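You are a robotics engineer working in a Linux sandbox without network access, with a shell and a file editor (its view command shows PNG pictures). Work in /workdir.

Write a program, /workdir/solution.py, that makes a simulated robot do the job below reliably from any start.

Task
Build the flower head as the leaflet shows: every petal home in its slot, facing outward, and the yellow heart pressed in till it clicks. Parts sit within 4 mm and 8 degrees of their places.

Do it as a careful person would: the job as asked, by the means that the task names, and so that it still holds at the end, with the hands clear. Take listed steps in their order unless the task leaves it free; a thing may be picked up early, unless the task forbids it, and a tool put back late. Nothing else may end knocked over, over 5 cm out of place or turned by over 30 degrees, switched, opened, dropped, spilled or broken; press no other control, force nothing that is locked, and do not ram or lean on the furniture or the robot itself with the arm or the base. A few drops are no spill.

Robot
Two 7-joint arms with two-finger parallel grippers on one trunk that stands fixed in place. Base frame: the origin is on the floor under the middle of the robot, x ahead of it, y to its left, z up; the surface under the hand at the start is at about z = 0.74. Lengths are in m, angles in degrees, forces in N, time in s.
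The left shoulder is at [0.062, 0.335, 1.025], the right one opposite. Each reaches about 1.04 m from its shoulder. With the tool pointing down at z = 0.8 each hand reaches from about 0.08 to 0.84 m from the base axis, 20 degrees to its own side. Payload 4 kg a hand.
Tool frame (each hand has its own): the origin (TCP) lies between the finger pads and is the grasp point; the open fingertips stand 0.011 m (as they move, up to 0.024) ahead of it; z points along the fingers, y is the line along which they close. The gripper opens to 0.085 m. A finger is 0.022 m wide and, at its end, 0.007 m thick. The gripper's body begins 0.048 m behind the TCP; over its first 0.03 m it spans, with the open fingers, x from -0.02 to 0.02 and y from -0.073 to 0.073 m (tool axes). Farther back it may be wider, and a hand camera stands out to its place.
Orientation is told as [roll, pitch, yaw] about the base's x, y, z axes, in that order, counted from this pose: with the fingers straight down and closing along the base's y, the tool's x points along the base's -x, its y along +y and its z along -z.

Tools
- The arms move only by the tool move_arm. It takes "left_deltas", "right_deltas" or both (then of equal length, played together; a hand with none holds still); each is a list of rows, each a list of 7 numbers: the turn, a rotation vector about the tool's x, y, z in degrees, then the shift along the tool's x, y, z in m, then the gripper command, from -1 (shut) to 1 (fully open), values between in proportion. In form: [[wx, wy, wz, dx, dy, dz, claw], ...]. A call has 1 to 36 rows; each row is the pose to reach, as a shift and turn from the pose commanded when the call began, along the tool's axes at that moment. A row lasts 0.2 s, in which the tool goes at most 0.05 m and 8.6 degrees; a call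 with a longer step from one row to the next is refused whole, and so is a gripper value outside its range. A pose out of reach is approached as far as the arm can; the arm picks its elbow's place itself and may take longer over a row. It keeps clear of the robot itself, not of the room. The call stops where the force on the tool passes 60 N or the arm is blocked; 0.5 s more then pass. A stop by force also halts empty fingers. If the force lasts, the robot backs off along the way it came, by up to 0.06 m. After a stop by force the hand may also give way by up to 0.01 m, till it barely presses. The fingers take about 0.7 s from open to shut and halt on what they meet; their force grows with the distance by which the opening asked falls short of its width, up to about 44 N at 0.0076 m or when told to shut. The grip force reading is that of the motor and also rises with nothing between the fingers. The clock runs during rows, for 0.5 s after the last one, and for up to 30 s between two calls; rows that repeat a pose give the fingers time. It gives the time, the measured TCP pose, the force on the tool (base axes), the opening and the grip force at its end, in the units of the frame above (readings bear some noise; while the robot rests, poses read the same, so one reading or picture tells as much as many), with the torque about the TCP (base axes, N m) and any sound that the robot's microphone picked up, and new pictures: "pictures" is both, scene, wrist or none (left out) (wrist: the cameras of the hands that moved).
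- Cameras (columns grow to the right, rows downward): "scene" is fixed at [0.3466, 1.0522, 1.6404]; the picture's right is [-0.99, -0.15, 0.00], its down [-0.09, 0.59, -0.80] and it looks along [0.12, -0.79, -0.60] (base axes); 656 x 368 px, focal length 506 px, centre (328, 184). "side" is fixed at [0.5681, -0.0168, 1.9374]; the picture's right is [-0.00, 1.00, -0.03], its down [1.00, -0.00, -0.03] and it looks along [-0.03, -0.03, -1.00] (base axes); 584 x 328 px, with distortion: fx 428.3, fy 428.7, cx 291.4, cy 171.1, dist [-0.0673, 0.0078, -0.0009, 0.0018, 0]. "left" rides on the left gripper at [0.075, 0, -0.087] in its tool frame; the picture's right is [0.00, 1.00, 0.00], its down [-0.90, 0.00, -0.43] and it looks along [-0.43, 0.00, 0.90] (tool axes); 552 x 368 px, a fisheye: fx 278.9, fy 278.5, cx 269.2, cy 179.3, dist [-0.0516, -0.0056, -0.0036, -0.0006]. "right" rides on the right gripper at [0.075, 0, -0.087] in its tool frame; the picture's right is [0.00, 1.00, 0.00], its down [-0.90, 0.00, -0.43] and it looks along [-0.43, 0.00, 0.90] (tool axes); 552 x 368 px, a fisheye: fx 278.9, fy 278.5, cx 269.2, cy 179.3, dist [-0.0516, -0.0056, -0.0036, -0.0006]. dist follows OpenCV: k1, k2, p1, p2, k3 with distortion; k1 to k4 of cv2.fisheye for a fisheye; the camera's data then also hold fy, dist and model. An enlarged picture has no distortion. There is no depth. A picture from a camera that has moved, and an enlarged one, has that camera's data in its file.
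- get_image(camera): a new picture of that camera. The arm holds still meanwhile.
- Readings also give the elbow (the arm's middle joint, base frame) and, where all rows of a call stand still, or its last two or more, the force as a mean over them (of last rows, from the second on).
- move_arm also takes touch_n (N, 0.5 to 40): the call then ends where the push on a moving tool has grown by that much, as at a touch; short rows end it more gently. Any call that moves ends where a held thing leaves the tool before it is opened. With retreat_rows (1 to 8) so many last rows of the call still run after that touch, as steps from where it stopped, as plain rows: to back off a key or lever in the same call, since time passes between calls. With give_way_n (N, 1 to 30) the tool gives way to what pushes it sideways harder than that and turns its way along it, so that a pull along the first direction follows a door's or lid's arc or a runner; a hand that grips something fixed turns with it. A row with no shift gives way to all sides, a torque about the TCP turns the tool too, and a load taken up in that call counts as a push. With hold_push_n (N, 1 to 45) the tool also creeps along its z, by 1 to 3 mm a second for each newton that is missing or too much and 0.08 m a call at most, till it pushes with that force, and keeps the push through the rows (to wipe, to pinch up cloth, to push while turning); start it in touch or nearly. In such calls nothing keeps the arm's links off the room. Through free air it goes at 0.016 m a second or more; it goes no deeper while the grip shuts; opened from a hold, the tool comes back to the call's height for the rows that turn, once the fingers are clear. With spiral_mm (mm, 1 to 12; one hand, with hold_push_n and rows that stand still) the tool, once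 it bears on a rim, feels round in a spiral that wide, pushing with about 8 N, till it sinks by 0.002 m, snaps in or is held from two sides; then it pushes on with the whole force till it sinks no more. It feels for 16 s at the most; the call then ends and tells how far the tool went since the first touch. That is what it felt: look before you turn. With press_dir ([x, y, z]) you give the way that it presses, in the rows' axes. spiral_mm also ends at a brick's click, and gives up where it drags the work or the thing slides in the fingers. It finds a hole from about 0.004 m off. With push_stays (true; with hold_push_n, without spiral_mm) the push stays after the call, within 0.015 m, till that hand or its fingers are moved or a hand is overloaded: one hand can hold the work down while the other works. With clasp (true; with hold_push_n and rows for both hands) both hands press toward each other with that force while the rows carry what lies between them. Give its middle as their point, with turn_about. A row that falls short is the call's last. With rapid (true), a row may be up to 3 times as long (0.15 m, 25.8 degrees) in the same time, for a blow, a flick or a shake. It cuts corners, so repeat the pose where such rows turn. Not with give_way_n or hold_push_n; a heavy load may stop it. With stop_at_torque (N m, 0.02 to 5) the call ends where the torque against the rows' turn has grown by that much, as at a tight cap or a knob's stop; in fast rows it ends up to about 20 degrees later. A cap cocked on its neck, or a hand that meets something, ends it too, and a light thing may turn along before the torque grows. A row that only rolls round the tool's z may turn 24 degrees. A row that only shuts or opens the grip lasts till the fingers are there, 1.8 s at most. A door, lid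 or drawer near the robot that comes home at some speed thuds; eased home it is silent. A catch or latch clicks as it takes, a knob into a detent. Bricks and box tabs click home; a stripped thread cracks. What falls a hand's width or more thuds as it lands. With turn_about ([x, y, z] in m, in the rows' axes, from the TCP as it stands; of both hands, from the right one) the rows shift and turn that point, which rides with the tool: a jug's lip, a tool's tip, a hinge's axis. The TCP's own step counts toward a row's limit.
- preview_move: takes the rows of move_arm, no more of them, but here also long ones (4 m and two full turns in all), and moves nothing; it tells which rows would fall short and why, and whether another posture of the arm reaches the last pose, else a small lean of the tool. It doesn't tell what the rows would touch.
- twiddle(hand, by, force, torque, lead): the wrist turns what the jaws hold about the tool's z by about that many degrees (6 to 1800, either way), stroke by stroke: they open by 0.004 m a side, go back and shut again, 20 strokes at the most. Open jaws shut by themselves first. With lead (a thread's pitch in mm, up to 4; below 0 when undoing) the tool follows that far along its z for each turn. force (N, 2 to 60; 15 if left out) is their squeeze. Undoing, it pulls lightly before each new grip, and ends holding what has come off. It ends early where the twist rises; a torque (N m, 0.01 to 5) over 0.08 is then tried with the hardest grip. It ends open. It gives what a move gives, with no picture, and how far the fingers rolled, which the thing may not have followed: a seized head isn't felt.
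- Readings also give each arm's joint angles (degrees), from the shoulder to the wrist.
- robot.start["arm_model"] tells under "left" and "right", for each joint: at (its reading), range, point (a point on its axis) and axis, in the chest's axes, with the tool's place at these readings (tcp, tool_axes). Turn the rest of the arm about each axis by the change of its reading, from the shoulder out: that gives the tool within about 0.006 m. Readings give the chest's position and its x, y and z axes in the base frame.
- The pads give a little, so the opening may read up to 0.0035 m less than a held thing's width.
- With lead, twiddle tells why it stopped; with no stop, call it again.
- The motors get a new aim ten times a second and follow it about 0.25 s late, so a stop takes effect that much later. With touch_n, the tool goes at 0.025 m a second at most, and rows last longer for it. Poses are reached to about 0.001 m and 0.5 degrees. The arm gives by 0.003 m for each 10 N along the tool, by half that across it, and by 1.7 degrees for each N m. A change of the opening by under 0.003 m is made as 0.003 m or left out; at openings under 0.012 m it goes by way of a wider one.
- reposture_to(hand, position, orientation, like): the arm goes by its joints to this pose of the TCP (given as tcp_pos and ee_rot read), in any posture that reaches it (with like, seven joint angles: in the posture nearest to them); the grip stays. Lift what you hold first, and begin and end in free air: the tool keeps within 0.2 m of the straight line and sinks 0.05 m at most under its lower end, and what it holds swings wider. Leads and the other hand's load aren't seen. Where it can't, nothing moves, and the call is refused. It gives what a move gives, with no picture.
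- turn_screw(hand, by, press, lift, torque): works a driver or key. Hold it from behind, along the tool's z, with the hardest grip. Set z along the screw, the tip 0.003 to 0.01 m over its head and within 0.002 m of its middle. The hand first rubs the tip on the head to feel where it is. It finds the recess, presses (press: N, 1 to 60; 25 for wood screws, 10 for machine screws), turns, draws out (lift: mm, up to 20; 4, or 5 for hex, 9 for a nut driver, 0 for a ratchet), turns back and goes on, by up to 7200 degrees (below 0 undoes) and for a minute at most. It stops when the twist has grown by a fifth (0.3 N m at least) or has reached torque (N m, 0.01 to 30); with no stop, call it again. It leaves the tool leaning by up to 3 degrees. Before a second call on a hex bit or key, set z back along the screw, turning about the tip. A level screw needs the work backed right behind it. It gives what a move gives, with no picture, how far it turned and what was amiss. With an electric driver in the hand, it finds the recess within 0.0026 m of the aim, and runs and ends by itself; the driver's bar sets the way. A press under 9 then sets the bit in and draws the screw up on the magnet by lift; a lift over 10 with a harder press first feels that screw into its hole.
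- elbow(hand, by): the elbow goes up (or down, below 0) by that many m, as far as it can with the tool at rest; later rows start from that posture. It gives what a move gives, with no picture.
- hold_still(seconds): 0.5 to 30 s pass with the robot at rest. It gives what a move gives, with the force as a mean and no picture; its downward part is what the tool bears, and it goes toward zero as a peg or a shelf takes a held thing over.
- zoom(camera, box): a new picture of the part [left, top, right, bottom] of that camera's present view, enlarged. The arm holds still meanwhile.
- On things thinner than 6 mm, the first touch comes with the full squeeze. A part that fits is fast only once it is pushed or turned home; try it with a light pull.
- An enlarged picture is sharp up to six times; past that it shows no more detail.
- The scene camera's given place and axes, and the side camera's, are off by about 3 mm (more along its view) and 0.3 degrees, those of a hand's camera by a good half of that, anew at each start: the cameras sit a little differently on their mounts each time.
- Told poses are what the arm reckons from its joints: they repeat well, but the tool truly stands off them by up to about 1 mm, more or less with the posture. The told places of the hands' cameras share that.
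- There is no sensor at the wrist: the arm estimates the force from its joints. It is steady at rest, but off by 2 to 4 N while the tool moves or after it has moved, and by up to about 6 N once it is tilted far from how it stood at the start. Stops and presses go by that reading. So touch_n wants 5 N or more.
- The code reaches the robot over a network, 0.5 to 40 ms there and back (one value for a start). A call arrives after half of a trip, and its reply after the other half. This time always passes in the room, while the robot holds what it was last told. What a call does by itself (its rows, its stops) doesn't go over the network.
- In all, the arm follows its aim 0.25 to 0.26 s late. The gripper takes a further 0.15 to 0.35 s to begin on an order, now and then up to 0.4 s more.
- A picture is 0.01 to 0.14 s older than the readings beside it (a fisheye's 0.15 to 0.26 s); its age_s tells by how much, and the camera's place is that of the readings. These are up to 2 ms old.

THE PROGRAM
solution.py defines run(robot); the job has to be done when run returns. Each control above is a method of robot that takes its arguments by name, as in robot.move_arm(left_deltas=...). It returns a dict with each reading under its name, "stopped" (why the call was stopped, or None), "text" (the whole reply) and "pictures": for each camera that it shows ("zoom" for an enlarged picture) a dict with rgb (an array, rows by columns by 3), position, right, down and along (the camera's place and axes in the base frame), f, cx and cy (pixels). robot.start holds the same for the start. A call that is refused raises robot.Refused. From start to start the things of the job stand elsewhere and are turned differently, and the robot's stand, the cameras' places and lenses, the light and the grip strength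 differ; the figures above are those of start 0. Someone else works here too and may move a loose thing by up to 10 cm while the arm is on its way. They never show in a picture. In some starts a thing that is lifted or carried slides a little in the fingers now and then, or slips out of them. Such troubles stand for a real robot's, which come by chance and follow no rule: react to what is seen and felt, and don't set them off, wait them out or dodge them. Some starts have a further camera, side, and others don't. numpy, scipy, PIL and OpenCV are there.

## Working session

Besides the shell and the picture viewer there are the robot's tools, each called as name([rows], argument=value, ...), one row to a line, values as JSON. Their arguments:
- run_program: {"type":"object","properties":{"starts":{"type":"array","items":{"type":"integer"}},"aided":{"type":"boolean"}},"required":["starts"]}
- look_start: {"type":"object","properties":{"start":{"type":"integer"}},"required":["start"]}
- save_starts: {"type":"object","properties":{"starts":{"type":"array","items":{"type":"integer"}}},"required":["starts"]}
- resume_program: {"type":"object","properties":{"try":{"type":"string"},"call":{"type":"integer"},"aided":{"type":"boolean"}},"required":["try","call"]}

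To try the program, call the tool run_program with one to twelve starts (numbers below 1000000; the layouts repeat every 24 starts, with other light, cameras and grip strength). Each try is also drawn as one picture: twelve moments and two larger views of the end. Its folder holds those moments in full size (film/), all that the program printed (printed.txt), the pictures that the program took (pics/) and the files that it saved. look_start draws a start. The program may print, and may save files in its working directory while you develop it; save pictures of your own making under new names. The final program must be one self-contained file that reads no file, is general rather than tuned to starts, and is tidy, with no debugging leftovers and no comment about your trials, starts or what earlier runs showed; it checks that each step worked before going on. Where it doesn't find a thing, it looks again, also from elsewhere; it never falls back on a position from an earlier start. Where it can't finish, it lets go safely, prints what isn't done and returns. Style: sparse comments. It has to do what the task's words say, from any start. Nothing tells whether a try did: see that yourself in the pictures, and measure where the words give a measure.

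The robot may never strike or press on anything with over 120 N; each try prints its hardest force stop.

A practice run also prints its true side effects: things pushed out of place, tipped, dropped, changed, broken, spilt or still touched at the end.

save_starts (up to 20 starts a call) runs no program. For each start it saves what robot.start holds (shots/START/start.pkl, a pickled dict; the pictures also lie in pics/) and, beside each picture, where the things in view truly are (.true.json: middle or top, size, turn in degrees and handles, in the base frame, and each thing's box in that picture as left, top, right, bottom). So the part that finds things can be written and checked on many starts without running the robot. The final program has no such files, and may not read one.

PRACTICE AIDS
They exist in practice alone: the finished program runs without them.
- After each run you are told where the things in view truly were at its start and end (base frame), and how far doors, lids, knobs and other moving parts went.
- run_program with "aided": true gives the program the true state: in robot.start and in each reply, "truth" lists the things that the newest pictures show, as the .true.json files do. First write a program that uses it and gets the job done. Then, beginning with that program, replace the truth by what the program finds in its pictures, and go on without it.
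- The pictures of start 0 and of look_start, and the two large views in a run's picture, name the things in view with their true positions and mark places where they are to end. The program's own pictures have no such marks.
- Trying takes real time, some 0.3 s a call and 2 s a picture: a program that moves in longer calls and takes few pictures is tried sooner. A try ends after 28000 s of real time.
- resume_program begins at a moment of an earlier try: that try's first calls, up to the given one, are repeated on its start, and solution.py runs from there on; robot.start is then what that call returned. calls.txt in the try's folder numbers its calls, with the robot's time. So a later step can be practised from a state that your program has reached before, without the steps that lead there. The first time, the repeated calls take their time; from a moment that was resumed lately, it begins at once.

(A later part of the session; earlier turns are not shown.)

```bash
cd /workdir; cat src/e_plans.py src/f_rig.py
```

```text
# ---------------------------------------------------------------- planning

HOVER, LOOK_BACK, CARRY_Z = 0.08, 0.055, 0.885
EASY_COST, GOOD_COST = 4, 7
APPROACH = [np.array([0, 0, -back]) for back in (0, 0.008, 0.018, 0.03, 0.045)]
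HOLDS = {  # middle, turn about the part's z, width, half sizes of the face, depth of the grip, cost
    "block": ((0, 0, 10), 0, 12.8, (2, 9), 0, 0), "head": ((0, 0, 32), 0, 42, (0, 10), 6, 0),
    "tang": ((0, 0, -6), 90, 5.5, (4, 8), 0, 3), "rims": ((21, 0, 55), 0, 60, (3, 3), 8, 9)}
WIDTH_SLACK = {"block": 3, "head": 4, "tang": 2.5, "rims": 9}
SKEWS = (((0, 0),), ((4, 0), (-4, 0), (8, 0), (-8, 0)),  # roll and twist of the tool, in tiers
         ((15, 0), (-15, 0), (28, 0), (-28, 0), (0, 20), (0, -20)))
RELEASES = ((0, 0), (-15, 0), (-30, 0), (20, 0), (-45, 0), (40, 0), (60, 0),  # pitch and roll
            (15, 45), (15, -45), (25, 80), (25, -80))


@dataclass(eq=False)
class Grip:
    """A direction from which to take a part, with the shifts of the tool that suit it."""
    hold: str
    lean: float
    skew: float
    taken: np.ndarray  # the tool in the part's frame before the fingers shut
    settled: np.ndarray  # and once they have squared the part up
    offsets: np.ndarray
    costs: np.ndarray

    @property
    def width(self):
        return HOLDS[self.hold][2] * MM

    @property
    def release(self):
        return round(self.width + (0.0042 if self.hold == "block" else 0.007), 4)

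    def fixed(self, settled):
        return replace(self, settled=settled, offsets=np.zeros((1, 3)), costs=np.zeros(1))


def grip_frame(hold, lean, spin, flip, roll, twist):
    middle, quarter, _, _, depth, _ = HOLDS[hold]
    return (turn("z", spin + quarter) @ shift(*np.multiply(middle, MM)) @ turn("y", -lean) @ DOWN
            @ turn("XZ", roll, twist + flip) @ shift(z=depth * MM - FINGERTIP))


@cache
def make_grip(kind, hold, lean, spin, flip, roll, twist):
    middle, quarter, width, (half_x, half_z), _, cost = HOLDS[hold]
    taken = grip_frame(hold, lean, spin, flip, roll, twist)
    settled = grip_frame(hold, lean, spin, flip, 0, 0)
    offsets = grid(np.arange(-9, 9.1, 1.5), [0], np.arange(-3, 7.6, 1.5)).reshape(-1, 3) * MM
    face = grid(np.linspace(-half_x, half_x, 3), [0], np.linspace(-half_z, half_z, 10))
    face = apply(turn("z", quarter), (face.reshape(-1, 3) + middle) * MM)
    cloud = SHAPES[kind].cloud if kind == HEART else np.r_[SHAPES[kind].cloud, SHAPES[kind].neck]
    x, y = cloud[:, 0] / MM, np.abs(cloud[:, 1]) / MM
    blade = cloud[{"block": (x > 3.2) & (y > 5.5), "head": y < 0, "tang": x > 3.2,
                   "rims": y < 27}[hold]]
    local = apply(inv(settled), face) - offsets[:, None]
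    inside = np.minimum(0.011 - np.abs(local[..., 0]), FINGERTIP - local[..., 2])
    cover = np.clip(inside / (2.5 * MM), 0, 1).mean(1)
    room = np.minimum(gaps(settled, width * MM, blade, offsets),
                      swept_gaps(taken, (width + 12) * MM, blade, offsets, APPROACH))
    skew = abs(roll) + abs(twist)
    costs = (cost + skew / 6 + 0.5 * tightness(room, 0) + 6 * np.maximum(0, 0.62 - cover)
             + np.abs(offsets[:, 0]) * 20 * (1 + 5 * (hold in ("head", "rims"))))
    good = np.isfinite(costs) & (cover > (0.8 if hold == "rims" else 0.28))
    return Grip(hold, lean, skew, taken, settled, offsets[good], costs[good])


@dataclass
class Taking:
    arm: Arm
    part: Thing
    grip: Grip
    opening: float
    costs: np.ndarray  # for each of the grip's offsets
    way_in: list  # shifts along the base's axes, from the hover down to the place to look from
    way_out: list
    direct: bool = True

    @property
    def cost(self):
        return self.costs.min()

    @property
    def offset(self):
        return shift(*self.grip.offsets[self.costs.argmin()])

    @property
    def tool(self):
        return self.part.pose @ self.grip.taken @ self.offset


def area(pose):
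    return "area", *np.round(pose[:2, 3] / 0.06)


def cheapest(*takings):
    return min((t for t in takings if t and t.cost < np.inf), key=lambda t: t.cost, default=None)


class Planner:
    """Chooses hand, grip and destination in a given world."""

    def __init__(self, world, arms, failures=(), bold=False):
        self.world, self.arms, self.failures, self.bold = world, arms, failures, bold
        self.fixed = world.fixed_cloud()
        self.flower = np.concatenate([t.cloud for t in (world.hub, *world.seated.values())])
        self.spots = {}

    def cloud(self, without):
        loose = [] if self.bold else [t.cloud for t in self.world.loose if t is not without]
        return np.concatenate([self.fixed, self.flower, *loose])

    def later(self, part):
        """The planner for the time when only one seat is left for that part."""
        world = copy(self.world)
        world.loose = [t for t in world.loose if t.kind > part.kind]
        world.seated = {(kind, index): world.seated_part(kind, index)
                        for kind in range(part.kind + 1) for index in range(RINGS[kind][0])}
        del world.seated[part.kind, (self.world.free_seats(part.kind) or [0])[0]]
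        return Planner(world, self.arms)

    def grips(self, part, direct, skews):
        erect = part.kind == HEART and abs(part.pose[2, 2]) > 0.9
        holds = ["head" if part.kind == HEART else "block"]
        if not (direct or part.sunk or part.kind == HEART):
            holds += ["tang"] + ["rims"] * (part.kind == SMALL)
        leans = range(-10, 51, 10) if direct else range(-180, 180, 15)
        spins = range(0, 360, 30) if erect else [0]
        flips = [0] if direct or erect else [0, 180]
        for *key, skew in product(holds, leans, spins, flips, skews):
            if tilt(part.pose @ grip_frame(*key, *skew)) < 66:
                grip = make_grip(part.kind, *key, *skew)
                if len(grip.offsets):
                    yield grip

    def takings(self, part, grips):
        cloud = self.cloud(part)
        cloud = cloud[norm(cloud - part.middle, axis=1) < 0.55]
        neighbours = [t.cloud for t in self.world.loose
                      if t is not part and norm(t.middle - part.middle) < 0.2]
        trees = cKDTree(self.flower), cKDTree(np.concatenate([np.zeros((1, 3)), *neighbours]))
        body = (part.cloud[part.shape.cloud[:, 2] > 0] if part.sunk else part.cloud)[::2]
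        for grip in grips:
            tool = part.pose @ grip.taken
            back, free = -tool[:3, 2], UP * (0.022 if part.sunk else 0.008)
            for detour in (0, 0.06, 0.12):
                corner = back * max(LOOK_BACK, detour)
                way_in = [corner + UP * max(0, CARRY_Z - tool[2, 3] - corner[2]), corner,
                          back * LOOK_BACK]
                corner = free + back * detour
                way_out = [free, corner, corner + UP * max(0.02, CARRY_Z - tool[2, 3] - corner[2])]
                costs = {arm: arm.reach(moved(tool, way_in[0]), tool, moved(tool, way_out[2]),
                                        care=PLANNING)[0] for arm in self.arms}
                if min(costs.values()) == np.inf:
                    break
                inward, outward = (np.linspace(way[:-1], way[1:], 6).reshape(-1, 3)
                                   for way in (np.array(way_in), np.array(way_out)))
                if (gaps(tool, 0.06, cloud, inward @ tool[:3, :3]).min() < 0.006
                        or gaps(tool, grip.width, cloud, outward @ tool[:3, :3]).min() < 0.002):
                    continue
                caught, covered = (tree.query(body + outward[:, None], distance_upper_bound=0.002)
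                                   [0].min() < np.inf for tree in trees)
                if not caught:
                    opening, fit_costs = self.opening(grip, tool, cloud)
                    for arm, cost in costs.items():
                        cost += 2.5 * covered + self.setbacks(arm, part, grip)
                        if np.isfinite(cost + fit_costs.min()):
                            yield Taking(arm, part, grip, opening, fit_costs + cost, way_in, way_out)
                    break

    def setbacks(self, arm, part, grip):
        return sum(1 + (failed.arm is arm) + (failed.grip is grip)
                   for failed in self.failures if failed.grip.hold == grip.hold
                   and norm(failed.part.middle - part.middle) < 0.03)

    def opening(self, grip, tool, cloud):
        """The opening with which to come in, and the cost for each of the grip's offsets."""
        shut = np.minimum(floor_gaps(self.world, tool, grip.width, grip.offsets),
                          gaps(tool, grip.width, cloud, grip.offsets))
        choices = []
        for spare, cost in [(0.024, 0)] if grip.skew > 10 else ((0.016, 0), (0.008, 0.7)):
            width = grip.width + spare
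            room = np.minimum.reduce([shut, swept_gaps(tool, width, cloud, grip.offsets, APPROACH),
                                      floor_gaps(self.world, tool, width, grip.offsets)])
            choices.append((width, tightness(room) + grip.costs + cost + (tilt(tool) / 55) ** 2))
        return min(choices, key=lambda choice: choice[1].min())

    def placing_costs(self, arm, grip, pose, cloud):
        """The cost of lowering the part to that pose, letting go and backing off."""
        tool = pose @ grip.settled
        cost, _ = arm.reach(raised(tool, HOVER), tool, raised(backed(tool, 0.03), 0.06),
                            care=RUNNING if arm.held else PLANNING)
        if cost == np.inf or tilt(tool) > (75 if arm.held else 66):
            return np.full(len(grip.offsets), np.inf)
        rises = np.outer((0.012, 0.03, 0.055, HOVER), tool[2, :3])
        room = np.minimum.reduce([
            swept_gaps(tool, grip.width, cloud, grip.offsets, rises),
            swept_gaps(tool, grip.release, cloud, grip.offsets, APPROACH[:4]),
            floor_gaps(self.world, tool, grip.release, grip.offsets)])
        return cost + tightness(room, -MM if arm.held else MM) + (tilt(tool) / 35) ** 2

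    def best_seat(self, arm, part, grip, costs):
        """Costs over the offsets, and the index and spin, of the seat that suits the grip best."""
        cloud, best = self.cloud(part), (np.full(len(costs), np.inf), None, None)
        cloud = cloud[(norm(cloud - self.world.hub.middle, axis=1) < 0.5) & (cloud[:, 2] > 0.8)]
        spins = range(0, 360, 24) if part.kind == HEART else [0]
        options = []
        for index, spin in product(self.world.free_seats(part.kind), spins):
            pose = self.world.seat_pose(part.kind, index) @ turn("z", spin)
            tried = self.world.attempts[part.kind, index] / 2
            options.append((arm.reach(pose @ grip.settled)[0] + tried, tried, index, spin, pose))
        for cost, tried, index, spin, pose in sorted(options, key=lambda option: option[0])[:4]:
            if cost < np.inf:
                total = costs + tried + self.placing_costs(arm, grip, pose, cloud)
                if total.min() < best[0].min():
                    best = total, index, spin
        return best

    def direct_plan(self, part, tiers=2):
        def bound(taking):
            return taking.cost + (taking.grip.lean / 35) ** 2

        best = None
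        for skews in SKEWS[:tiers]:
            for taking in sorted(self.takings(part, self.grips(part, True, skews)), key=bound):
                if best and bound(taking) > best.cost - 0.2:
                    break
                taking.costs = self.best_seat(taking.arm, part, taking.grip, taking.costs)[0]
                best = cheapest(best, taking)
            if best and best.cost < EASY_COST:
                break
        return best

    def free_spots(self, part):
        """Places on the board where the part can lie, best those from which it can be seated."""
        if part in self.spots:
            return self.spots[part]
        world, shape = self.world, part.shape
        rest = shift(z=BOARD_Z) @ resting(part.kind, turn("y", LYING_PITCH[part.kind]))
        body = thin(apply(rest, shape.cloud) * [1, 1, 0], 0.008)
        handle = apply(rest, [[0, 0, 0.03 if part.kind == HEART else 0.008]]) * [1, 1, 0]
        others = [t.cloud for t in world.loose if t is not part]
        flat = cKDTree(thin(np.concatenate([self.fixed, *others]) * [1, 1, 0], 3 * MM))
        places = apply(world.board, grid(*(np.arange(0.03 - half, half - 0.02, 0.015)
                                           for half in BOARD_HALF), [0]).reshape(-1, 3))[:, :2]
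        places = places[norm(places - world.hub.pose[:2, 3], axis=1) > 0.165]
        options = np.c_[np.repeat(places, 12, 0), np.tile(np.arange(12) * 30, len(places))]
        room = flat.query(placed(options, handle))[0][:, 0] - 0.014
        options, room = options[room > 0.006], room[room > 0.006]
        room = np.minimum(room, flat.query(placed(options, body))[0].min(1))
        wrists = placed(options, np.array([[0.16, 0, 0]]))[:, 0]
        spans = np.min([norm((wrists - arm.shoulder)[:, :2], axis=1) for arm in self.arms], 0)
        from_hub = norm(placed(options, handle)[:, 0, :2] - world.hub.pose[:2, 3], axis=1)
        merit = (np.minimum(room, 0.016) * 120 - np.abs(spans - 0.42) * 5
                 - np.maximum(0, 0.2 - from_hub) * 30 + 3 * np.minimum(0, room - 0.003) / MM)
        later, found = self.later(part), []
        for _ in range(30):
            if sum(cost < 10 for cost, _ in found) >= 7 or not len(merit) or merit.max() < -8:
                break
            x, y, bearing = options[merit.argmax()]
            pose = shift(x, y) @ turn("z", bearing) @ rest
            plan = later.direct_plan(Thing(part.kind, pose), 1)
            found.append(((plan.cost if plan else 12) - merit.max() + 2, pose))
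            merit[(norm(options[:, :2] - [x, y], axis=1) < 0.06)
                  & (np.cos(np.radians(options[:, 2] - bearing)) > 0.6)] = -np.inf
        self.spots[part] = sorted(found, key=lambda spot: spot[0])[:12]
        return self.spots[part]

    def best_spot(self, arm, part, grip, costs):
        """Costs over the offsets, the pose to let go in and the pose in which it will lie."""
        cloud, best = self.cloud(part), (np.full(len(costs), np.inf), None, None)
        for (pitch, roll), (spot_cost, rest) in product(RELEASES, self.free_spots(part)):
            extra = spot_cost + abs(pitch) / 15 + abs(roll) / 20 + self.world.attempts[area(rest)]
            if costs.min() + extra >= best[0].min() or LYING_PITCH[part.kind] + pitch < 10:
                continue
            pivot = shift(*(part.shape.middle if pitch > 0 else (0, 0, -0.015)))
            pose = rest @ pivot @ turn("YZ", pitch, roll) @ inv(pivot)
            drop = BOARD_Z + MM - apply(pose, part.shape.cloud)[:, 2].min()
            floor = floor_gaps(self.world, pose @ grip.settled, grip.release, grip.offsets)
            pose = raised(pose, np.clip(4 * MM - floor[costs.argmin()], drop, drop + 0.015))
            total = costs + extra + self.placing_costs(arm, grip, pose, cloud)
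            if total.min() < best[0].min():
                best = total, pose, rest
        return best

    def staging_plan(self, part):
        best = None
        for skews in SKEWS[:3 - part.sunk]:
            takings = sorted(self.takings(part, self.grips(part, False, skews)),
                             key=lambda taking: taking.cost)
            for n, taking in enumerate(takings[:60]):
                if best and (n > 3 and best.cost < 10 or taking.cost > best.cost - 2):
                    break
                taking.costs = self.best_spot(taking.arm, part, taking.grip, taking.costs)[0]
                taking.direct = False
                best = cheapest(best, taking)
            if best and best.cost < 2 * GOOD_COST:
                break
        return best

    def clearing_plan(self):
        """Moves a later part away from where the flower's spread would shut it in."""
        for part in self.world.loose:
            reach = norm(part.cloud[:, :2] - self.world.hub.pose[:2, 3], axis=1).min()
            if part.kind > LARGE and not part.cleared and reach < 0.19:
                plan = self.later(part).direct_plan(part)
                part.cleared = bool(plan) and plan.cost < GOOD_COST
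                if not part.cleared and (plan := self.staging_plan(part)):
                    return plan
        return None

    def next_plan(self, kind):
        if kind == LARGE and (plan := self.clearing_plan()):
            return plan
        parts = sorted((t for t in self.world.loose if t.kind == kind), key=lambda t: t.sunk)
        best = None
        for part in parts:
            best = cheapest(best, self.direct_plan(part))
            if best and best.cost < EASY_COST:
                break
        if best and best.cost < GOOD_COST:
            return best
        return cheapest(best, *map(self.staging_plan, parts))


# ---------------------------------------------------------------- moving and looking

TRAVEL_LEVELS = (0.93, 1.0, 1.06, 1.12)


class Setback(Exception):
    """A step didn't go as planned, so the table has to be looked at anew."""


class NoWay(Setback):
    """A hand can't get where it should; nothing on the table has changed."""


def upright(x, y, z, lean=0, bearing=0):
    """A tool pose with the camera on the far side and the fingers leaning forward."""
    return shift(x, y, z) @ turn("ZYZ", bearing, -lean, 180) @ DOWN


def at_least(tool, level):
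    return raised(tool, max(0, level - tool[2, 3]))


class Rig:
    """The robot's moves and pictures, with the state of its arms kept up to date."""

    def __init__(self, robot):
        self.robot, self.world = robot, World()
        self.arms = [Arm(name, robot.start) for name in ("left", "right")]
        self.reply = robot.start

    def partner(self, arm):
        return self.arms[arm is self.arms[0]]

    def read(self, arm, reply, aim):
        self.reply = reply
        for each in self.arms:
            each.read(reply)
        arm.aim = arm.tool if reply["stopped"] else aim
        if arm.held and arm.opening == 0 and arm.width < 4 * MM:
            arm.held = None
            raise Setback("a part slipped out of the fingers")
        return reply["stopped"]

    def move(self, arm, *goals, step=0.04, rest=0, **options):
        """Goes straight from goal to goal; tells why it was stopped, if it was."""
        poses = []
        for start, goal in zip((arm.aim, *goals), goals):
            delta = difference(start, goal)
            count = int(max(norm(delta[:3]) / step, np.degrees(norm(delta[3:])) / 7) + 1)
            poses += [moved(start, *np.split(delta * (n + 1) / count, 2)) for n in range(count)]
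        poses += poses[-1:] * rest
        for first in range(0, len(poses), 24):
            chunk = poses[first:first + 24]
            deltas = [difference(np.eye(4), inv(arm.aim) @ pose) for pose in chunk]
            rows = [[*np.degrees(d[3:]).tolist(), *d[:3].tolist(), 2 * arm.opening / OPEN - 1]
                    for d in deltas]
            reply = self.robot.move_arm(**{f"{arm.name}_deltas": rows}, **options)
            if self.read(arm, reply, chunk[-1]):
                return reply["stopped"]
        return None

    def glide(self, arm, *goals, **options):
        """A move through free air, which has to arrive."""
        stopped = self.move(arm, *goals, **options)
        distance, angle = apart(arm.tool, goals[-1])
        if stopped or distance > 6 * MM or angle > 4:
            raise Setback(f"the {arm.name} hand didn't arrive: {stopped or 'out of reach'}")

    def fingers(self, arm, opening):
        arm.opening = float(opening)
        self.move(arm, arm.aim)

    def trim(self, arm, goal):
        """A short move that also takes out what the arm has fallen short of its aim."""
        arm.aim = arm.tool
        self.glide(arm, goal, step=0.01)

    def view(self, arm, picture):
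        partner = self.partner(arm)
        links = partner.forward(partner.joints)[1][:-len(HAND_BALLS), :3]
        return View(picture, arm.mount, [(a.tool, round(a.width, 3)) for a in self.arms], links)

    def look(self, arm, points=None):
        """A picture from that hand's camera, enlarged round the points if any are given."""
        if points is None:
            picture = self.robot.get_image(camera=arm.name)["pictures"][arm.name]
        else:
            axes = dict(zip(("right", "down", "along", "position"), (arm.tool @ CAMERA)[:3].T))
            lens = View({**arm.lens, **axes}, arm.mount)
            pixels, limits = lens.project(points), np.array(lens.size[::-1])
            size = np.clip(np.ptp(pixels, axis=0).max() + 24, 92, limits.min())
            corner = np.clip((pixels.min(0) + pixels.max(0) - size) / 2, 0, limits - size)
            box = np.r_[corner, corner + size].tolist()
            picture = self.robot.zoom(camera=arm.name, box=box)["pictures"]["zoom"]
        return self.view(arm, picture)

    def obstacles(self):
        clouds = [self.world.fixed_cloud(), *(thing.cloud for thing in self.world.things)]
        return cKDTree(thin(np.concatenate(clouds), 0.008))

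    def routes(self, arm, goal, then):
        """Lists of poses with postures: straight up, across by the joints, to above the goal."""
        home = np.array([0.4, 0.27 * arm.side, 0])
        for pull, level in product((0, 0.3, 1), TRAVEL_LEVELS):
            heights = (*np.arange(level, 0.88, -0.02), 0)
            ups = ((pose := at_least(arm.aim, z), arm.nearest(pose, arm.joints)) for z in heights)
            overs = ((pose := at_least(goal, z), arm.reach(pose, goal, *then)[1]) for z in heights)
            route = [next((stop for stop in stops if stop[1] is not None), None)
                     for stops in (ups, overs)]
            route[0] = route[0] or (arm.aim, arm.joints)
            if route[1] is None:
                return
            for n, (pose, joints) in enumerate(route[:] if pull else (), 1):
                via = at_least(moved(pose, (home - pose[:3, 3]) * [pull, pull, 0]), level + 0.03)
                route.insert(n, (via, arm.nearest(via, joints)))
            yield [stop for stop in route if stop[1] is not None]

    def travel(self, arm, goal, *then, patient=True, opening=None):
        """Brings the tool to the goal in a posture that also suits the poses after it."""
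        partner, obstacles = self.partner(arm), self.obstacles()
        for attempt in range(1 + patient):
            if attempt:
                self.park(partner)
            avoid = partner.body(partner.joints)
            for route in self.routes(arm, goal, then):
                postures = np.array([joints for _, joints in route])
                ahead = [arm.nearest(pose, postures[-1]) for pose in (goal, *then)]
                postures = np.r_[postures, ahead[:1]]
                way = np.array([arm.body(q) for a, b in zip(postures, postures[1:])
                                for q in np.linspace(a, b, int(np.abs(b - a).max() / 4) + 2)])
                room = obstacles.query(way[..., :3])[0] - way[..., 3]
                needed = np.clip(room[[0, -1 if then else 0]].min(0) - 0.003, -0.01, 0.012)
                if ball_gap(np.concatenate([*way, *map(arm.body, ahead)]), avoid) < 0.025:
                    if patient and not attempt:
                        break
                elif (room > needed).all() and self.follow(arm, route):
                    if opening and not arm.held and opening != arm.opening:
                        self.fingers(arm, opening)
                    return self.glide(arm, goal, rest=1)
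        raise NoWay(f"no way for the {arm.name} hand")

    def follow(self, arm, route):
        if apart(route[0][0], arm.aim)[0] > 5 * MM:
            self.glide(arm, route[0][0])
        return all(self.swing(arm, pose, joints) for pose, joints in route[1:])

    def swing(self, arm, pose, joints, splits=3):
        """Goes to that posture by the joints, in shorter legs where the whole is refused."""
        angles = Rotation.from_matrix((pose @ DOWN)[:3, :3]).as_euler("xyz", degrees=True)
        try:
            reply = self.robot.reposture_to(hand=arm.name, position=pose[:3, 3].tolist(),
                                            orientation=angles.tolist(), like=joints.tolist())
        except self.robot.Refused:
            halfway = (arm.joints + joints) / 2
            return (splits > 0 and self.swing(arm, arm.forward(halfway)[0], halfway, splits - 1)
                    and self.swing(arm, pose, joints, splits - 1))
        if self.read(arm, reply, pose):
            raise Setback(f"the {arm.name} hand was stopped: {reply['stopped']}")
        return True

    def park(self, arm):
        place = upright(0.25, 0.56 * arm.side, 1.08, 0, 40 * arm.side)
        if apart(arm.aim, place)[0] > 0.01:
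            self.travel(arm, place, patient=False)
```

```bash
cd /workdir; cat src/g_job.py; cat devtail.py dev.py diag.py
```

```text
# ---------------------------------------------------------------- the job

OUTLOOKS = ((-0.10, 0.08, 35), (0.03, 0.12, 38), (0.06, 0.36, 32), (-0.04, 0.48, 28),
            (-0.17, 0.42, 30), (-0.17, 0.22, 32))  # from the board's middle, and the lean
ENTRY, SHOW_HEIGHTS = 0.021, (0.13, 0.105, HOVER)
SLIDES = ((0, 0), (6, 2), (3, 12), (3, -12))  # of a held part: mm down, degrees about the pads
TOUCH_N, PRESS_N, CLICK_N = 7, 14, (17, 25, 34)
HOME_MM, HOME_DEGREES = 3, 6.5


class Stuck(Exception):
    """There is no way left to go on."""


class Job(Rig):
    def __init__(self, robot):
        super().__init__(robot)
        self.surveys = self.setbacks = self.doubts = self.tries = self.misses = 0
        self.stale, self.calibrated, self.direct, self.clicked = True, False, True, False
        self.checked, self.failures = 0, []

    def planner(self, bold=False):
        return Planner(self.world, self.arms, self.failures, bold)

    def pictures(self, arm, poses, points=None, patient=True):
        """Views from those of the poses that the hand can get to."""
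        views = []
        for pose in poses:
            with suppress(Setback):
                self.travel(arm, pose, patient=patient, opening=OPEN)
                views.append(self.look(arm, points))
        return views

    def close_ups(self, arm, thing, count=3):
        """Views of a thing from different sides."""
        spread = 0.08 if thing.kind == HUB else 0.05
        points = np.concatenate([thing.cloud + spread * way for way in (*np.eye(3), *-np.eye(3))])
        views = []
        for bearing in (0, 90, 180, 135, 45, -60):
            if len(views) < count:
                pose = facing(thing.middle, (bearing + 9 * self.setbacks) * arm.side, 58, 0.32, 22)
                views += self.pictures(arm, [pose], points)
        return views

    def survey_views(self):
        """Pictures from over the whole table, from a little elsewhere each time."""
        views, n = [], self.surveys
        self.surveys += 1
        if not n:
            views = [self.view(arm, arm.lens) for arm in self.arms]
        board = find_board(views) if views else self.world.board
        middle = (np.mean(AREA_X), 0) if board is None else board[:2, 3]
        for arm in self.arms:
            self.park(self.partner(arm))
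            views += self.pictures(arm, [
                upright(middle[0] + x + 0.02 * np.sin(2 * n),
                        middle[1] + (y + 0.04 * np.sin(3 * n)) * arm.side, 1.06, lean,
                        20 * np.sin(1.3 * n)) for x, y, lean in OUTLOOKS])
        return views

    def calibrate(self, views):
        """Finds from the hub how each hand's camera sits on its mount."""
        hub = self.world.hub
        for arm in self.arms[::-1]:
            own = [view for view in views if view.mount is arm.mount and view.sees(hub.middle)]
            own += self.pictures(arm, [facing(hub.middle, 165 * arm.side, 76, 0.27, 12,
                                              spin * arm.side) for spin in (75, 170, 265)], hub.cloud)
            self.world.fit_hub(own, mount=arm.mount)
        self.calibrated = True

    def survey(self):
        world, views = self.world, self.survey_views()
        if world.hub is None:
            world.board = find_board(views)
        if world.board is None:
            raise Setback("the board isn't in sight")
        if world.leaflet is None:
            world.leaflet = find_leaflet(views, world.board)
        world.hide_leaflet(views)
        if not (world.hub and world.fit_hub(best_views(views, world.hub.middle))
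                or world.find_hub(views)):
            raise Setback("the hub isn't in sight")
        if not self.calibrated:
            self.calibrate(views)
        world.find_parts(views)
        print("found", Counter(t.kind for t in world.loose), [(t.kind, (t.middle * 1000).round().tolist()) for t in world.loose if not t.sunk])
        self.stale = not world.all_found() and self.surveys == 1

    def fetch(self, kind):
        plan = self.planner().next_plan(kind)
        if plan is None and self.doubts > 1:
            plan = self.planner(bold=True).next_plan(kind)
        if plan is None:
            self.doubts += 1
            if self.doubts > 4:
                raise Stuck(f"no {NAMES[kind]} that can be taken is in sight")
            raise Setback(f"no {NAMES[kind]} to take")
        print("PICK", plan.arm.name, NAMES[plan.part.kind], plan.part.sunk, plan.grip.hold, plan.grip.lean, plan.grip.skew, round(tilt(plan.tool)), plan.offset[:3, 3] / MM, round(plan.cost, 1), plan.direct)
        self.failures.append(plan)
        self.pick(plan)
        self.failures.pop()
        self.direct, self.tries, self.doubts = plan.direct, 0, 0

    def pick(self, plan):
        arm, part, grip, world = plan.arm, plan.part, plan.grip, self.world
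        way_in = [moved(plan.tool, step) for step in plan.way_in]
        cloud = self.planner().cloud(None)
        roomy = min(gaps(pose, OPEN, cloud)[0] for pose in way_in) > 0.006
        self.travel(arm, way_in[0], plan.tool, moved(plan.tool, plan.way_out[2]),
                    opening=OPEN if roomy else max(0.06, plan.opening))
        self.glide(arm, *way_in[1:], rest=1)
        seen = replace(part)
        score = world.fit_part(seen, [self.look(arm, part.cloud)], world.others(part),
                               (6, 4, 3, 2, 1, 1), (4, 4, 1, 3, 3, 4))
        if score > 0.45 and norm(seen.middle - part.middle) < 0.009:
            part.pose = seen.pose
        elif self.planner().setbacks(arm, part, grip) < 5:
            self.glide(arm, *way_in[1::-1])
            raise Setback(f"the {NAMES[part.kind]} isn't where it was")
        tool = plan.tool
        self.fingers(arm, plan.opening)
        self.trim(arm, backed(tool, 0.04))
        touched = self.move(arm, tool, step=0.005, touch_n=TOUCH_N + 2)
        if not touched or apart(arm.tool, tool)[0] < 4 * MM:
            self.fingers(arm, grip.width - 2 * MM if part.sunk and grip.skew else 0)
        if abs(arm.width - grip.width) > WIDTH_SLACK[grip.hold] * MM:
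            self.fingers(arm, plan.opening)
            self.move(arm, *way_in[::-1])
            raise Setback(f"the {NAMES[part.kind]} wasn't gripped")
        world.loose.remove(part)
        arm.held, arm.grip = part, grip.fixed(grip.settled @ plan.offset)
        part.sunk, start = False, arm.aim
        self.move(arm, moved(start, plan.way_out[0]), step=0.006)
        arm.opening = 0
        self.glide(arm, *(moved(start, step) for step in plan.way_out[1:]), step=0.02)

    def posts(self, arm, goal):
        """Places from which the other hand sees what this one holds, best those from its side."""
        watcher, part = self.partner(arm), arm.held
        target = np.r_[self.world.hub.middle[:2], round(part.pose[2, 3], 2)]
        lowered = arm.body(arm.nearest(goal, arm.joints))
        found = []
        for elevation, bearing in product((12, 26), (100, 135, 65)):
            post = facing(target, bearing * watcher.side, elevation, 0.35, 36)
            joints = watcher.reach(post)[1]
            if joints is not None and ball_gap(watcher.body(joints), lowered) > 0.025:
                sight = unit(part.pose[:3, 3] - (post @ CAMERA)[:3, 3])
                end_on = abs(sight @ part.pose[:3, 0]) * (part.kind < HEART)
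                moves = apart(post, watcher.aim)[0] > 0.02
                found.append((end_on ** 2 + elevation / 25 + 0.3 * moves, post))
        posts = [post for _, post in sorted(found, key=lambda entry: entry[0])]
        first = self.misses % 3
        return posts[first:] + posts[:first]

    def watch(self, arm, goal):
        """A view by the other hand of the held part and the hub under it."""
        watcher = self.partner(arm)
        points = np.r_[arm.held.cloud + 0.01 * UP, self.world.hub.middle + circle(0.06, 0)]
        for post in self.posts(arm, goal):
            if apart(post, watcher.aim)[0] < 0.02 and watcher.opening == OPEN:
                return self.look(watcher, points)
            for view in self.pictures(watcher, [post], points, patient=False):
                return view
        return None

    def register(self, view, part):
        """Brings the other hand's view in line with the hub; tells how far it may be off (mm)."""
        pose, match = self.world.match_hub([view], [part], (2, 2, 2, 0.05, 0.05, 0.3), (3, 2, 1, 1),
                                           slop=0.01)
        if match.support < 0.6 or match.count < 25:
            return 1.5
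        view.told = moved(view.told, self.world.hub.pose[:3, 3] - pose[:3, 3])
        return 0.4

    def look_down(self, arm, index):
        """A view of the held part and the hub, whose place it corrects; None if that has gone."""
        part, world = arm.held, self.world
        part.pose = arm.tool @ inv(arm.grip.settled)
        around = [apply(world.seat_pose(*slot), circle(0.035, 0, 8))
                  for slot in ((part.kind, index), (HEART, 0))]
        view = self.look(arm, np.concatenate([part.cloud, *around]))
        return view if world.fit_hub([view], [part]) else None

    def find_hub_again(self, arm, goal):
        """Looks about for the hub without putting the held part down."""
        world, watcher = self.world, self.partner(arm)
        views = [self.look(arm), *self.pictures(watcher, [
            facing(world.hub.middle, bearing * watcher.side, 42, 0.42, 25)
            for bearing in (135, 100, 65)], patient=False)]
        world.hide_leaflet(views)
        for view in views:
            view.clear &= 1 - grow(view.draw(arm.held), 2)
        before = world.hub.pose
        if not (world.fit_hub(views) or world.find_hub(views)):
            raise Setback("the hub isn't in sight")
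        distance, angle = apart(before, world.hub.pose)
        print("hub again", round(distance / MM, 1), round(angle, 1))
        if distance > 5 * MM or angle > 4:
            raise Setback("the hub has been moved")

    def inspect(self, arm, index, goal):
        """Measures the hub's place and how the part sits in the fingers; False if it can't."""
        part, own = arm.held, self.look_down(arm, index)
        if own is None:
            self.find_hub_again(arm, goal)
            own = self.look(arm, part.cloud)
        side = self.watch(arm, goal)
        views, slop = ([own, side], (0.3, self.register(side, part))) if side else ([own], 0.3)
        best, best_support = None, 0.65 - 0.05 * self.misses
        leeway = (5, 2, 5, 12, 15, 12) if part.kind == HEART else (5, 0.3, 5, 0.7, 15, 0.7)
        for slide, pitch in SLIDES:
            seen = replace(part, held=True, pose=raised(part.pose, -slide * MM) @ turn("y", pitch))
            match = fit(seen, views, self.world.things, leeway, (8, 6, 4, 3, 2, 1, 1),
                        arm.tool[:3, :3], slop)
            if match.support > best_support and match.count > 20:
                best, best_support = seen, match.support + 0.03
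            if best_support > 0.93:
                break
        print("hover", slop, round(best_support - 0.03, 2), match.count, best and (difference(np.eye(4), inv(part.pose) @ best.pose) * np.repeat([1000, 57.3], 3)).round(1))
        if best:
            arm.grip = arm.grip.fixed(inv(best.pose) @ arm.tool)
        return best is not None or self.misses > 5

    def seat_tool(self, arm, index, spin):
        return self.world.seat_pose(arm.held.kind, index) @ turn("z", spin) @ arm.grip.settled

    def choose_seat(self, arm):
        _, index, spin = self.planner().best_seat(arm, arm.held, arm.grip, np.zeros(1))
        return None if index is None else (index, spin)

    def deliver(self, arm):
        world, kind = self.world, arm.held.kind
        self.tries += 1
        if self.tries > 9 or self.misses > 12:
            raise Stuck(f"a {NAMES[kind]} won't go in")
        choice = self.direct and self.tries < 5 and self.choose_seat(arm)
        if not choice:
            return self.lay_down(arm)
        slot = kind, choice[0]
        world.attempts[slot] += 1
        if not self.try_seat(arm, *choice):
            self.misses += 1
            return None
        world.seated[slot] = world.seated_part(*slot)
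        self.let_go(arm)
        view = self.look(arm, np.r_[world.seated[slot].cloud, world.hub.middle + circle(0.04, 0)])
        self.confirm(arm, [slot], [view])
        self.setbacks = self.misses = 0

    def try_seat(self, arm, index, spin):
        tool = self.seat_tool(arm, index, spin)
        height = next((h for h in SHOW_HEIGHTS if arm.reach(raised(tool, h), tool)[0] < 5), HOVER)
        self.travel(arm, raised(tool, height), tool)
        if not self.inspect(arm, index, tool):
            self.direct = self.tries < 2
            return False
        tool, planner = self.seat_tool(arm, index, spin), self.planner()
        if planner.placing_costs(arm, arm.grip, tool @ inv(arm.grip.settled),
                                 planner.cloud(None))[0] == np.inf:
            return False
        self.glide(arm, raised(tool, height - 0.02), raised(tool, ENTRY), step=0.025, rest=1)
        near = self.look_down(arm, index)
        if near is None: print("NEAR FAILED")
        if (near or self.misses) and self.insert(arm, index, spin):
            return True
        self.glide(arm, raised(arm.aim, 0.02), raised(arm.aim, 0.05), step=0.01)
        return False

    def insert(self, arm, index, spin):
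        """Feels the tang into its slot and pushes it home; False where it doesn't go."""
        tool = self.seat_tool(arm, index, spin)

        def height():
            return arm.tool[2, 3] - tool[2, 3]

        self.trim(arm, raised(tool, ENTRY - 0.002))
        self.move(arm, raised(tool, 0.005), step=0.002, touch_n=TOUCH_N)
        first = difference(tool, arm.tool)[:3] / MM
        if height() > 0.011 and self.misses > 2:
            self.move(arm, arm.aim, rest=2, hold_push_n=9, spiral_mm=3,
                      press_dir=(-tool[2, :3]).tolist())
            print("spiral", difference(tool, arm.tool)[:3] / MM, arm.force, self.reply["stopped"])
        if height() > 0.011:
            print("NOT IN", first)
            return False
        if arm.held.kind == HEART:
            print("heart in", first, tool[2, 3] / MM)
            self.clicked = any(self.press(arm, force) for force in CLICK_N)
            return self.clicked or abs(height()) < 0.0035
        self.press(arm, PRESS_N)
        print("in", first, "press", difference(tool, arm.tool)[:3] / MM, self.reply.get("heard", ""))
        return abs(height()) < 0.0035

    def press(self, arm, force):
        """Pushes down with that force; tells whether something was heard to click home."""
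        self.move(arm, raised(arm.aim, -0.008 - force * 0.8 * MM), step=0.002, touch_n=force)
        if force > PRESS_N: print("press", force, arm.tool[2, 3] / MM, self.reply.get("heard", ""), self.reply["stopped"] is not None)
        return any(sound in str(self.reply.get("heard")) for sound in ("snap", "click"))

    def is_home(self, slot, views):
        world, thing = self.world, self.world.seated[slot]
        seen, play = replace(thing), 1 if thing.kind == HEART else 5
        score = world.fit_part(seen, views, world.others(thing), (4, 3, 2, 1),
                               (3, 3, 3, play, play, 4))
        if score < 0.8 or apart(seen.pose, thing.pose)[0] > 2 * MM: print("   ", slot, len(views), round(score, 2), (difference(np.eye(4), inv(thing.pose) @ seen.pose) * np.repeat([1000, 57.3], 3)).round(1))
        distance, angle = apart(seen.pose, thing.pose)
        return (score > 0.35 and distance < HOME_MM * MM
                and (angle < HOME_DEGREES or thing.kind == HEART))

    def confirm(self, arm, slots, views):
        """Checks that these seats are filled, with a closer look where that is in doubt."""
        world = self.world
        if not world.fit_hub(views): print("no hub in confirm")
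        for slot in slots:
            if not self.is_home(slot, views):
                closer = self.close_ups(arm, world.seated[slot])
                if not (world.fit_hub(closer) or self.is_home(slot, closer)):
                    world.find_hub(closer)
                if not self.is_home(slot, closer):
                    del world.seated[slot]
                    self.checked = min(self.checked, slot[0])
                    raise Setback(f"a {NAMES[slot[0]]} isn't home")

    def check_rings(self, count):
        """Looks the flower over once a ring is full."""
        world = self.world
        arm = min(self.arms, key=lambda each: norm(each.tool[:3, 3] - world.hub.middle))
        self.confirm(arm, list(world.seated), self.close_ups(arm, world.hub))
        self.checked = count

    def let_go(self, arm):
        arm.held = None
        self.fingers(arm, arm.grip.release)
        away = backed(arm.aim, 0.03)
        self.glide(arm, away, raised(away, 0.06), step=0.015)
        self.fingers(arm, OPEN)

    def lay_down(self, arm):
        part, world = arm.held, self.world
        _, pose, rest = self.planner().best_spot(arm, part, arm.grip, np.zeros(1))
        if pose is None:
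            raise Setback(f"no room to lay the {NAMES[part.kind]} down")
        tool = pose @ arm.grip.settled
        world.attempts[area(rest)] += 1
        self.travel(arm, raised(tool, HOVER), tool)
        world.attempts[area(rest)] -= 1
        self.glide(arm, raised(tool, 0.02), step=0.02)
        self.move(arm, tool, step=0.003, touch_n=TOUCH_N)
        self.let_go(arm)
        part.pose = rest
        found = world.identify(self.close_ups(arm, part), part.middle, [part.kind], world.things)
        if found is None:
            raise Setback(f"the {NAMES[part.kind]} isn't where it was laid")
        print("laid", (difference(np.eye(4), inv(rest) @ found.pose) * np.repeat([1000, 57.3], 3)).round(1))
        found.cleared = True
        world.loose.append(found)

    def step(self):
        """Does the next thing that is due; False once the flower is whole."""
        holder = next((arm for arm in self.arms if arm.held), None)
        due = next((kind for kind in range(len(RINGS)) if self.world.free_seats(kind)), len(RINGS))
        if holder:
            self.deliver(holder)
        elif self.stale:
            self.survey()
        elif self.checked < due:
            self.check_rings(due)
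        elif due < len(RINGS):
            self.fetch(due)
        else:
            return False
        return True

    def work(self):
        for _ in range(200):
            try:
                if not self.step():
                    return
            except (Setback, self.robot.Refused) as setback:
                print(f"Setback: {setback}.")
                self.setbacks += 1
                self.stale |= not isinstance(setback, NoWay) or self.setbacks % 3 == 0
                if self.setbacks > 10:
                    raise Stuck("too many setbacks in a row") from setback
        raise Stuck("too many steps")

    def withdraw(self):
        """Puts down what is still held and takes the hands out of the way."""
        for arm in self.arms:
            with suppress(Setback, self.robot.Refused):
                if arm.held:
                    self.lay_down(arm)
            with suppress(Setback, self.robot.Refused):
                if arm.held:
                    self.move(arm, raised(arm.aim, BOARD_Z - arm.aim[2, 3]), step=0.005, touch_n=5)
                    self.let_go(arm)
        for arm in self.arms * 2:
            with suppress(Setback, self.robot.Refused):
                self.park(arm)


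def run(robot):
    job = Job(robot)
    try:
        job.work()
        print("The flower head is built.")
    except Stuck as reason:
        missing = {NAMES[kind]: len(job.world.free_seats(kind)) for kind in range(len(RINGS))}
        print(f"Not finished: {reason}. Seats still empty: {missing}.")
    finally:
        job.withdraw()


# ======== development wrapper (not part of the final program)
import pickle, time, traceback, os, sys, types
RESUME = None


def _pack(reply):
    if not isinstance(reply, dict):
        return reply
    out = dict(reply)
    if out.get("pictures"):
        out["pictures"] = {k: {**p, "rgb": cv2.imencode(".png", p["rgb"])[1]} for k, p in out["pictures"].items()}
    return out


class _Recorder:
    def __init__(self, robot):
        self.robot, self.start, self.Refused = robot, robot.start, robot.Refused
        self.file = open("log.pkl", "wb")
        self.n = self.refused = 0
        pickle.dump(("start", {}, _pack(robot.start)), self.file)

    def __getattr__(self, name):
        def call(**kw):
            self.n += 1
            try:
                reply = getattr(self.robot, name)(**kw)
            except self.Refused as e:
                self.refused += 1
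                pickle.dump((name, kw, str(e)), self.file); self.file.flush()
                raise
            pickle.dump((name, kw, _pack(reply)), self.file); self.file.flush()
            return reply
        return call


_core = sys.modules["core"] = types.ModuleType("core")
for _c in (Thing, World, Arm, Grip, Taking):
    _c.__module__ = "core"
    setattr(_core, _c.__name__, _c)
_run, _step, _print = run, Job.step, print
_rec = []


def print(*args):
    _print(f"[{_rec[0].n}]", *args)


def _saving_step(self):
    lenses = [arm.lens for arm in self.arms]
    for arm in self.arms:
        arm.lens = {k: v for k, v in arm.lens.items() if k != "rgb"}
    state = {k: v for k, v in self.__dict__.items() if k != "robot"}
    state["reply"] = {k: v for k, v in self.reply.items() if k != "pictures"}
    with open("states.pkl", "ab") as f:
        pickle.dump((self.robot.n, pickle.dumps(state)), f)
    for arm, lens in zip(self.arms, lenses):
        arm.lens = lens
    return _step(self)


Job.step = _saving_step


def run(robot):
    np.set_printoptions(precision=1, suppress=True, linewidth=170)
    rec = _Recorder(robot)
    _rec[:] = [rec]
    if os.environ.get("X") or RESUME:
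        def init(self, robot):
            with open(f"/workdir/runs/{RESUME[0]}/states.pkl", "rb") as f:
                while (entry := pickle.load(f))[0] != RESUME[1]:
                    pass
            self.__dict__.update(pickle.loads(entry[1]), robot=robot)
            for arm in self.arms:
                arm.lens["rgb"] = np.zeros((368, 552, 3), np.uint8)
        Job.__init__ = init
    try:
        _run(rec)
    except Exception:
        _print(traceback.format_exc())
    _print("cpu", round(time.process_time()), "calls", rec.n, "refused", rec.refused)
import os
os.environ['OMP_NUM_THREADS']=os.environ['OPENBLAS_NUM_THREADS']='1'
import glob,pickle,time,sys,types
import numpy as np,cv2
from mont import mont
np.set_printoptions(precision=3,suppress=True,linewidth=170)
src=''.join(open(f).read() for f in sorted(glob.glob('/workdir/src/*.py')))
if open('/workdir/core.py').read()!=src:
    open(f'/workdir/core{os.getpid()}.tmp','w').write(src);os.replace(f'/workdir/core{os.getpid()}.tmp','/workdir/core.py')
from core import *
import core
DOWNP=turn('y',180)
def toolpose(r,h): return shift(*r[h+'_tcp_pos'])@turn('xyz',*r[h+'_ee_rot'])@DOWNP
CAM=shift(0.075,0,-0.087);CAM[:3,:3]=np.array([[0,1,0],[-0.9032,0,-0.4293],[-0.4293,0,0.9032]]).T
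def load_survey(path):
    S=pickle.load(open(path,'rb'));mounts={'left':np.eye(4),'right':np.eye(4)};V={}
    for n,r in S[1:]:
        h=n.split('_')[1];v=View(list(r['pictures'].values())[0],mounts[h]);v.grippers=[(v.told@inv(CAM),0.085)];V[n]=v
    return S[0][1],V,mounts
def overlay(v,things,scale=1,clear=True):
    im=cv2.resize(v.picture['rgb'][...,::-1],None,fx=scale,fy=scale,interpolation=cv2.INTER_CUBIC)
    for t in things:
        for e in t.shape.edges:
            u=(v.project(apply(t.pose,e[:2]))+.5)*scale-.5
            if np.abs(u).max()<3000: cv2.line(im,tuple(map(int,u[0]*16)),tuple(map(int,u[1]*16)),[(255,255,0),(255,0,0),(0,0,0),(255,0,255),(0,255,255),(0,255,255)][t.kind],1,cv2.LINE_AA,4)
    if clear:
        c,_=cv2.findContours(cv2.resize(v.clear,None,fx=scale,fy=scale),cv2.RETR_LIST,cv2.CHAIN_APPROX_NONE);cv2.drawContours(im,c,-1,(0,160,255),1)
    return im
def load_log(path):
    L=[];f=open(path,'rb')
    while True:
        try: L.append(pickle.load(f))
        except Exception: break
    return L
def unpack(r):
    if not isinstance(r,dict) or not r.get('pictures'): return r
    r=dict(r);r['pictures']={k:{**p,'rgb':cv2.imdecode(p['rgb'],1)} for k,p in r['pictures'].items()};return r
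class Diverged(BaseException): pass
class Replay:
    class Refused(Exception): pass
    def __init__(s,run,strict=True,stop=None):
        s.log=load_log(f'/workdir/runs/{run}/log.pkl');s.start=unpack(s.log[0][2]);s.n=0;s.last=s.start;s.stop=stop;s.strict=strict
    def __getattr__(s,name):
        def call(**kw):
            s.n+=1
            if s.n>=len(s.log) or s.n==s.stop: raise Diverged('end')
            n,k,r=s.log[s.n]
            if n!=name: raise Diverged(f'{s.n}: {name} instead of {n}')
            if isinstance(r,str): raise s.Refused(r)
            s.last=unpack(r);return s.last
        return call
class Fake:
    """kinematic stand-in without pictures"""
    class Refused(Exception): pass
    def __init__(s,start):
        s.start=start;s.state=dict(start);s.arms={h:Arm(h,start) for h in('left','right')};s.t=0;s.trace=[]
    def put(s,h,T,q):
        s.state=dict(s.state);s.state[h+'_tcp_pos']=T[:3,3].tolist();s.state[h+'_ee_rot']=Rotation.from_matrix((T@DOWN)[:3,:3]).as_euler('xyz',degrees=True).tolist();s.state[h+'_joint angles']=list(q);s.arms[h].read(s.state);return s.state
    def move_arm(s,**kw):
        h='left' if 'left_deltas' in kw else 'right';r=np.array(kw[h+'_deltas'][-1]);a=s.arms[h]
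        T=a.tool@moved(np.eye(4),r[3:6],np.radians(r[:3]));s.t+=0.5+0.2*len(kw[h+'_deltas']);s.trace.append(('move',h,T[:3,3]));return s.put(h,T,a.nearest(T,a.joints))
    def reposture_to(s,hand,position,orientation,like):
        d=np.abs(np.array(like)-s.arms[hand].joints).max();s.t+=1+d/40;s.trace.append(('repo',hand,np.array(position),np.round(like),round(d)));return s.put(hand,shift(*position)@turn('xyz',*orientation)@DOWN,like)
    def get_image(s,camera): return {'pictures':{camera:s.start['pictures'][camera]}}
    def zoom(s,camera,box): return {'pictures':{'zoom':s.start['pictures'][camera]}}
"""diag.py run a-b,c-d [cols] : replays, prints every fit between these calls and draws them"""
from dev import *
def restore(J,R,run,a):
    S=[s for s in load_log(f'runs/{run}/states.pkl') if s[0]<=a]
    n,d=S[-1];d=pickle.loads(d);J.__dict__.update(d);R.n=n
    for arm in J.arms: arm.lens={**arm.lens,'rgb':np.zeros((368,552,3),np.uint8)}
def start(run,a,b=None):
    R=Replay(run,stop=b);J=Job(R);restore(J,R,run,a);return R,J
if __name__=='__main__':
    run=sys.argv[1];cols=int(sys.argv[3]) if len(sys.argv)>3 else 3
    ims=[];fit0=core.fit;view0=Rig.view
    def view(self,arm,pic):
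        v=view0(self,arm,pic);v.n=R.n;return v
    Rig.view=view
    def fit1(thing,views,others,*args,**kw):
        before=thing.pose.copy();m=fit0(thing,views,others,*args,**kw)
        if R.n>=a and len(views)<=int(os.environ.get('MAXV',3)) and all(getattr(v,'n',0)>=a for v in views):
            print(R.n,'kind',thing.kind,'views',[v.n for v in views],'sup %.2f n %d'%(m.support,m.count),'delta',(difference(np.eye(4),inv(before)@thing.pose)*np.repeat([1000,57.3],3)).round(1))
            for v in views:
                im=overlay(v,[thing]) if not os.environ.get('RAW') else overlay(v,[]);S=Sight(v,thing,others);p,g,o=S.edges(thing,0.001)
                for u,e in zip(v.project(p),o): cv2.circle(im,tuple(map(int,u)),1,(0,255,0) if abs(e)<1.3*(.45+.25e-3*S.scale) else (0,255,255),-1)
                cv2.putText(im,str(v.n),(4,20),0,.7,(255,255,255),2)
                if thing.kind!=HUB or os.environ.get('HUB'): ims.append(im)
        return m
    core.fit=fit1
    for span in sys.argv[2].split(','):
        a,b=map(int,span.split('-'));R,J=start(run,a,b+1)
        try: J.work()
        except (Diverged,Exception) as e: print('end',e)
    if ims: mont(ims[:int(os.environ.get('N',9))],cols,'v/a.png',float(os.environ.get('SC',1)))
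```

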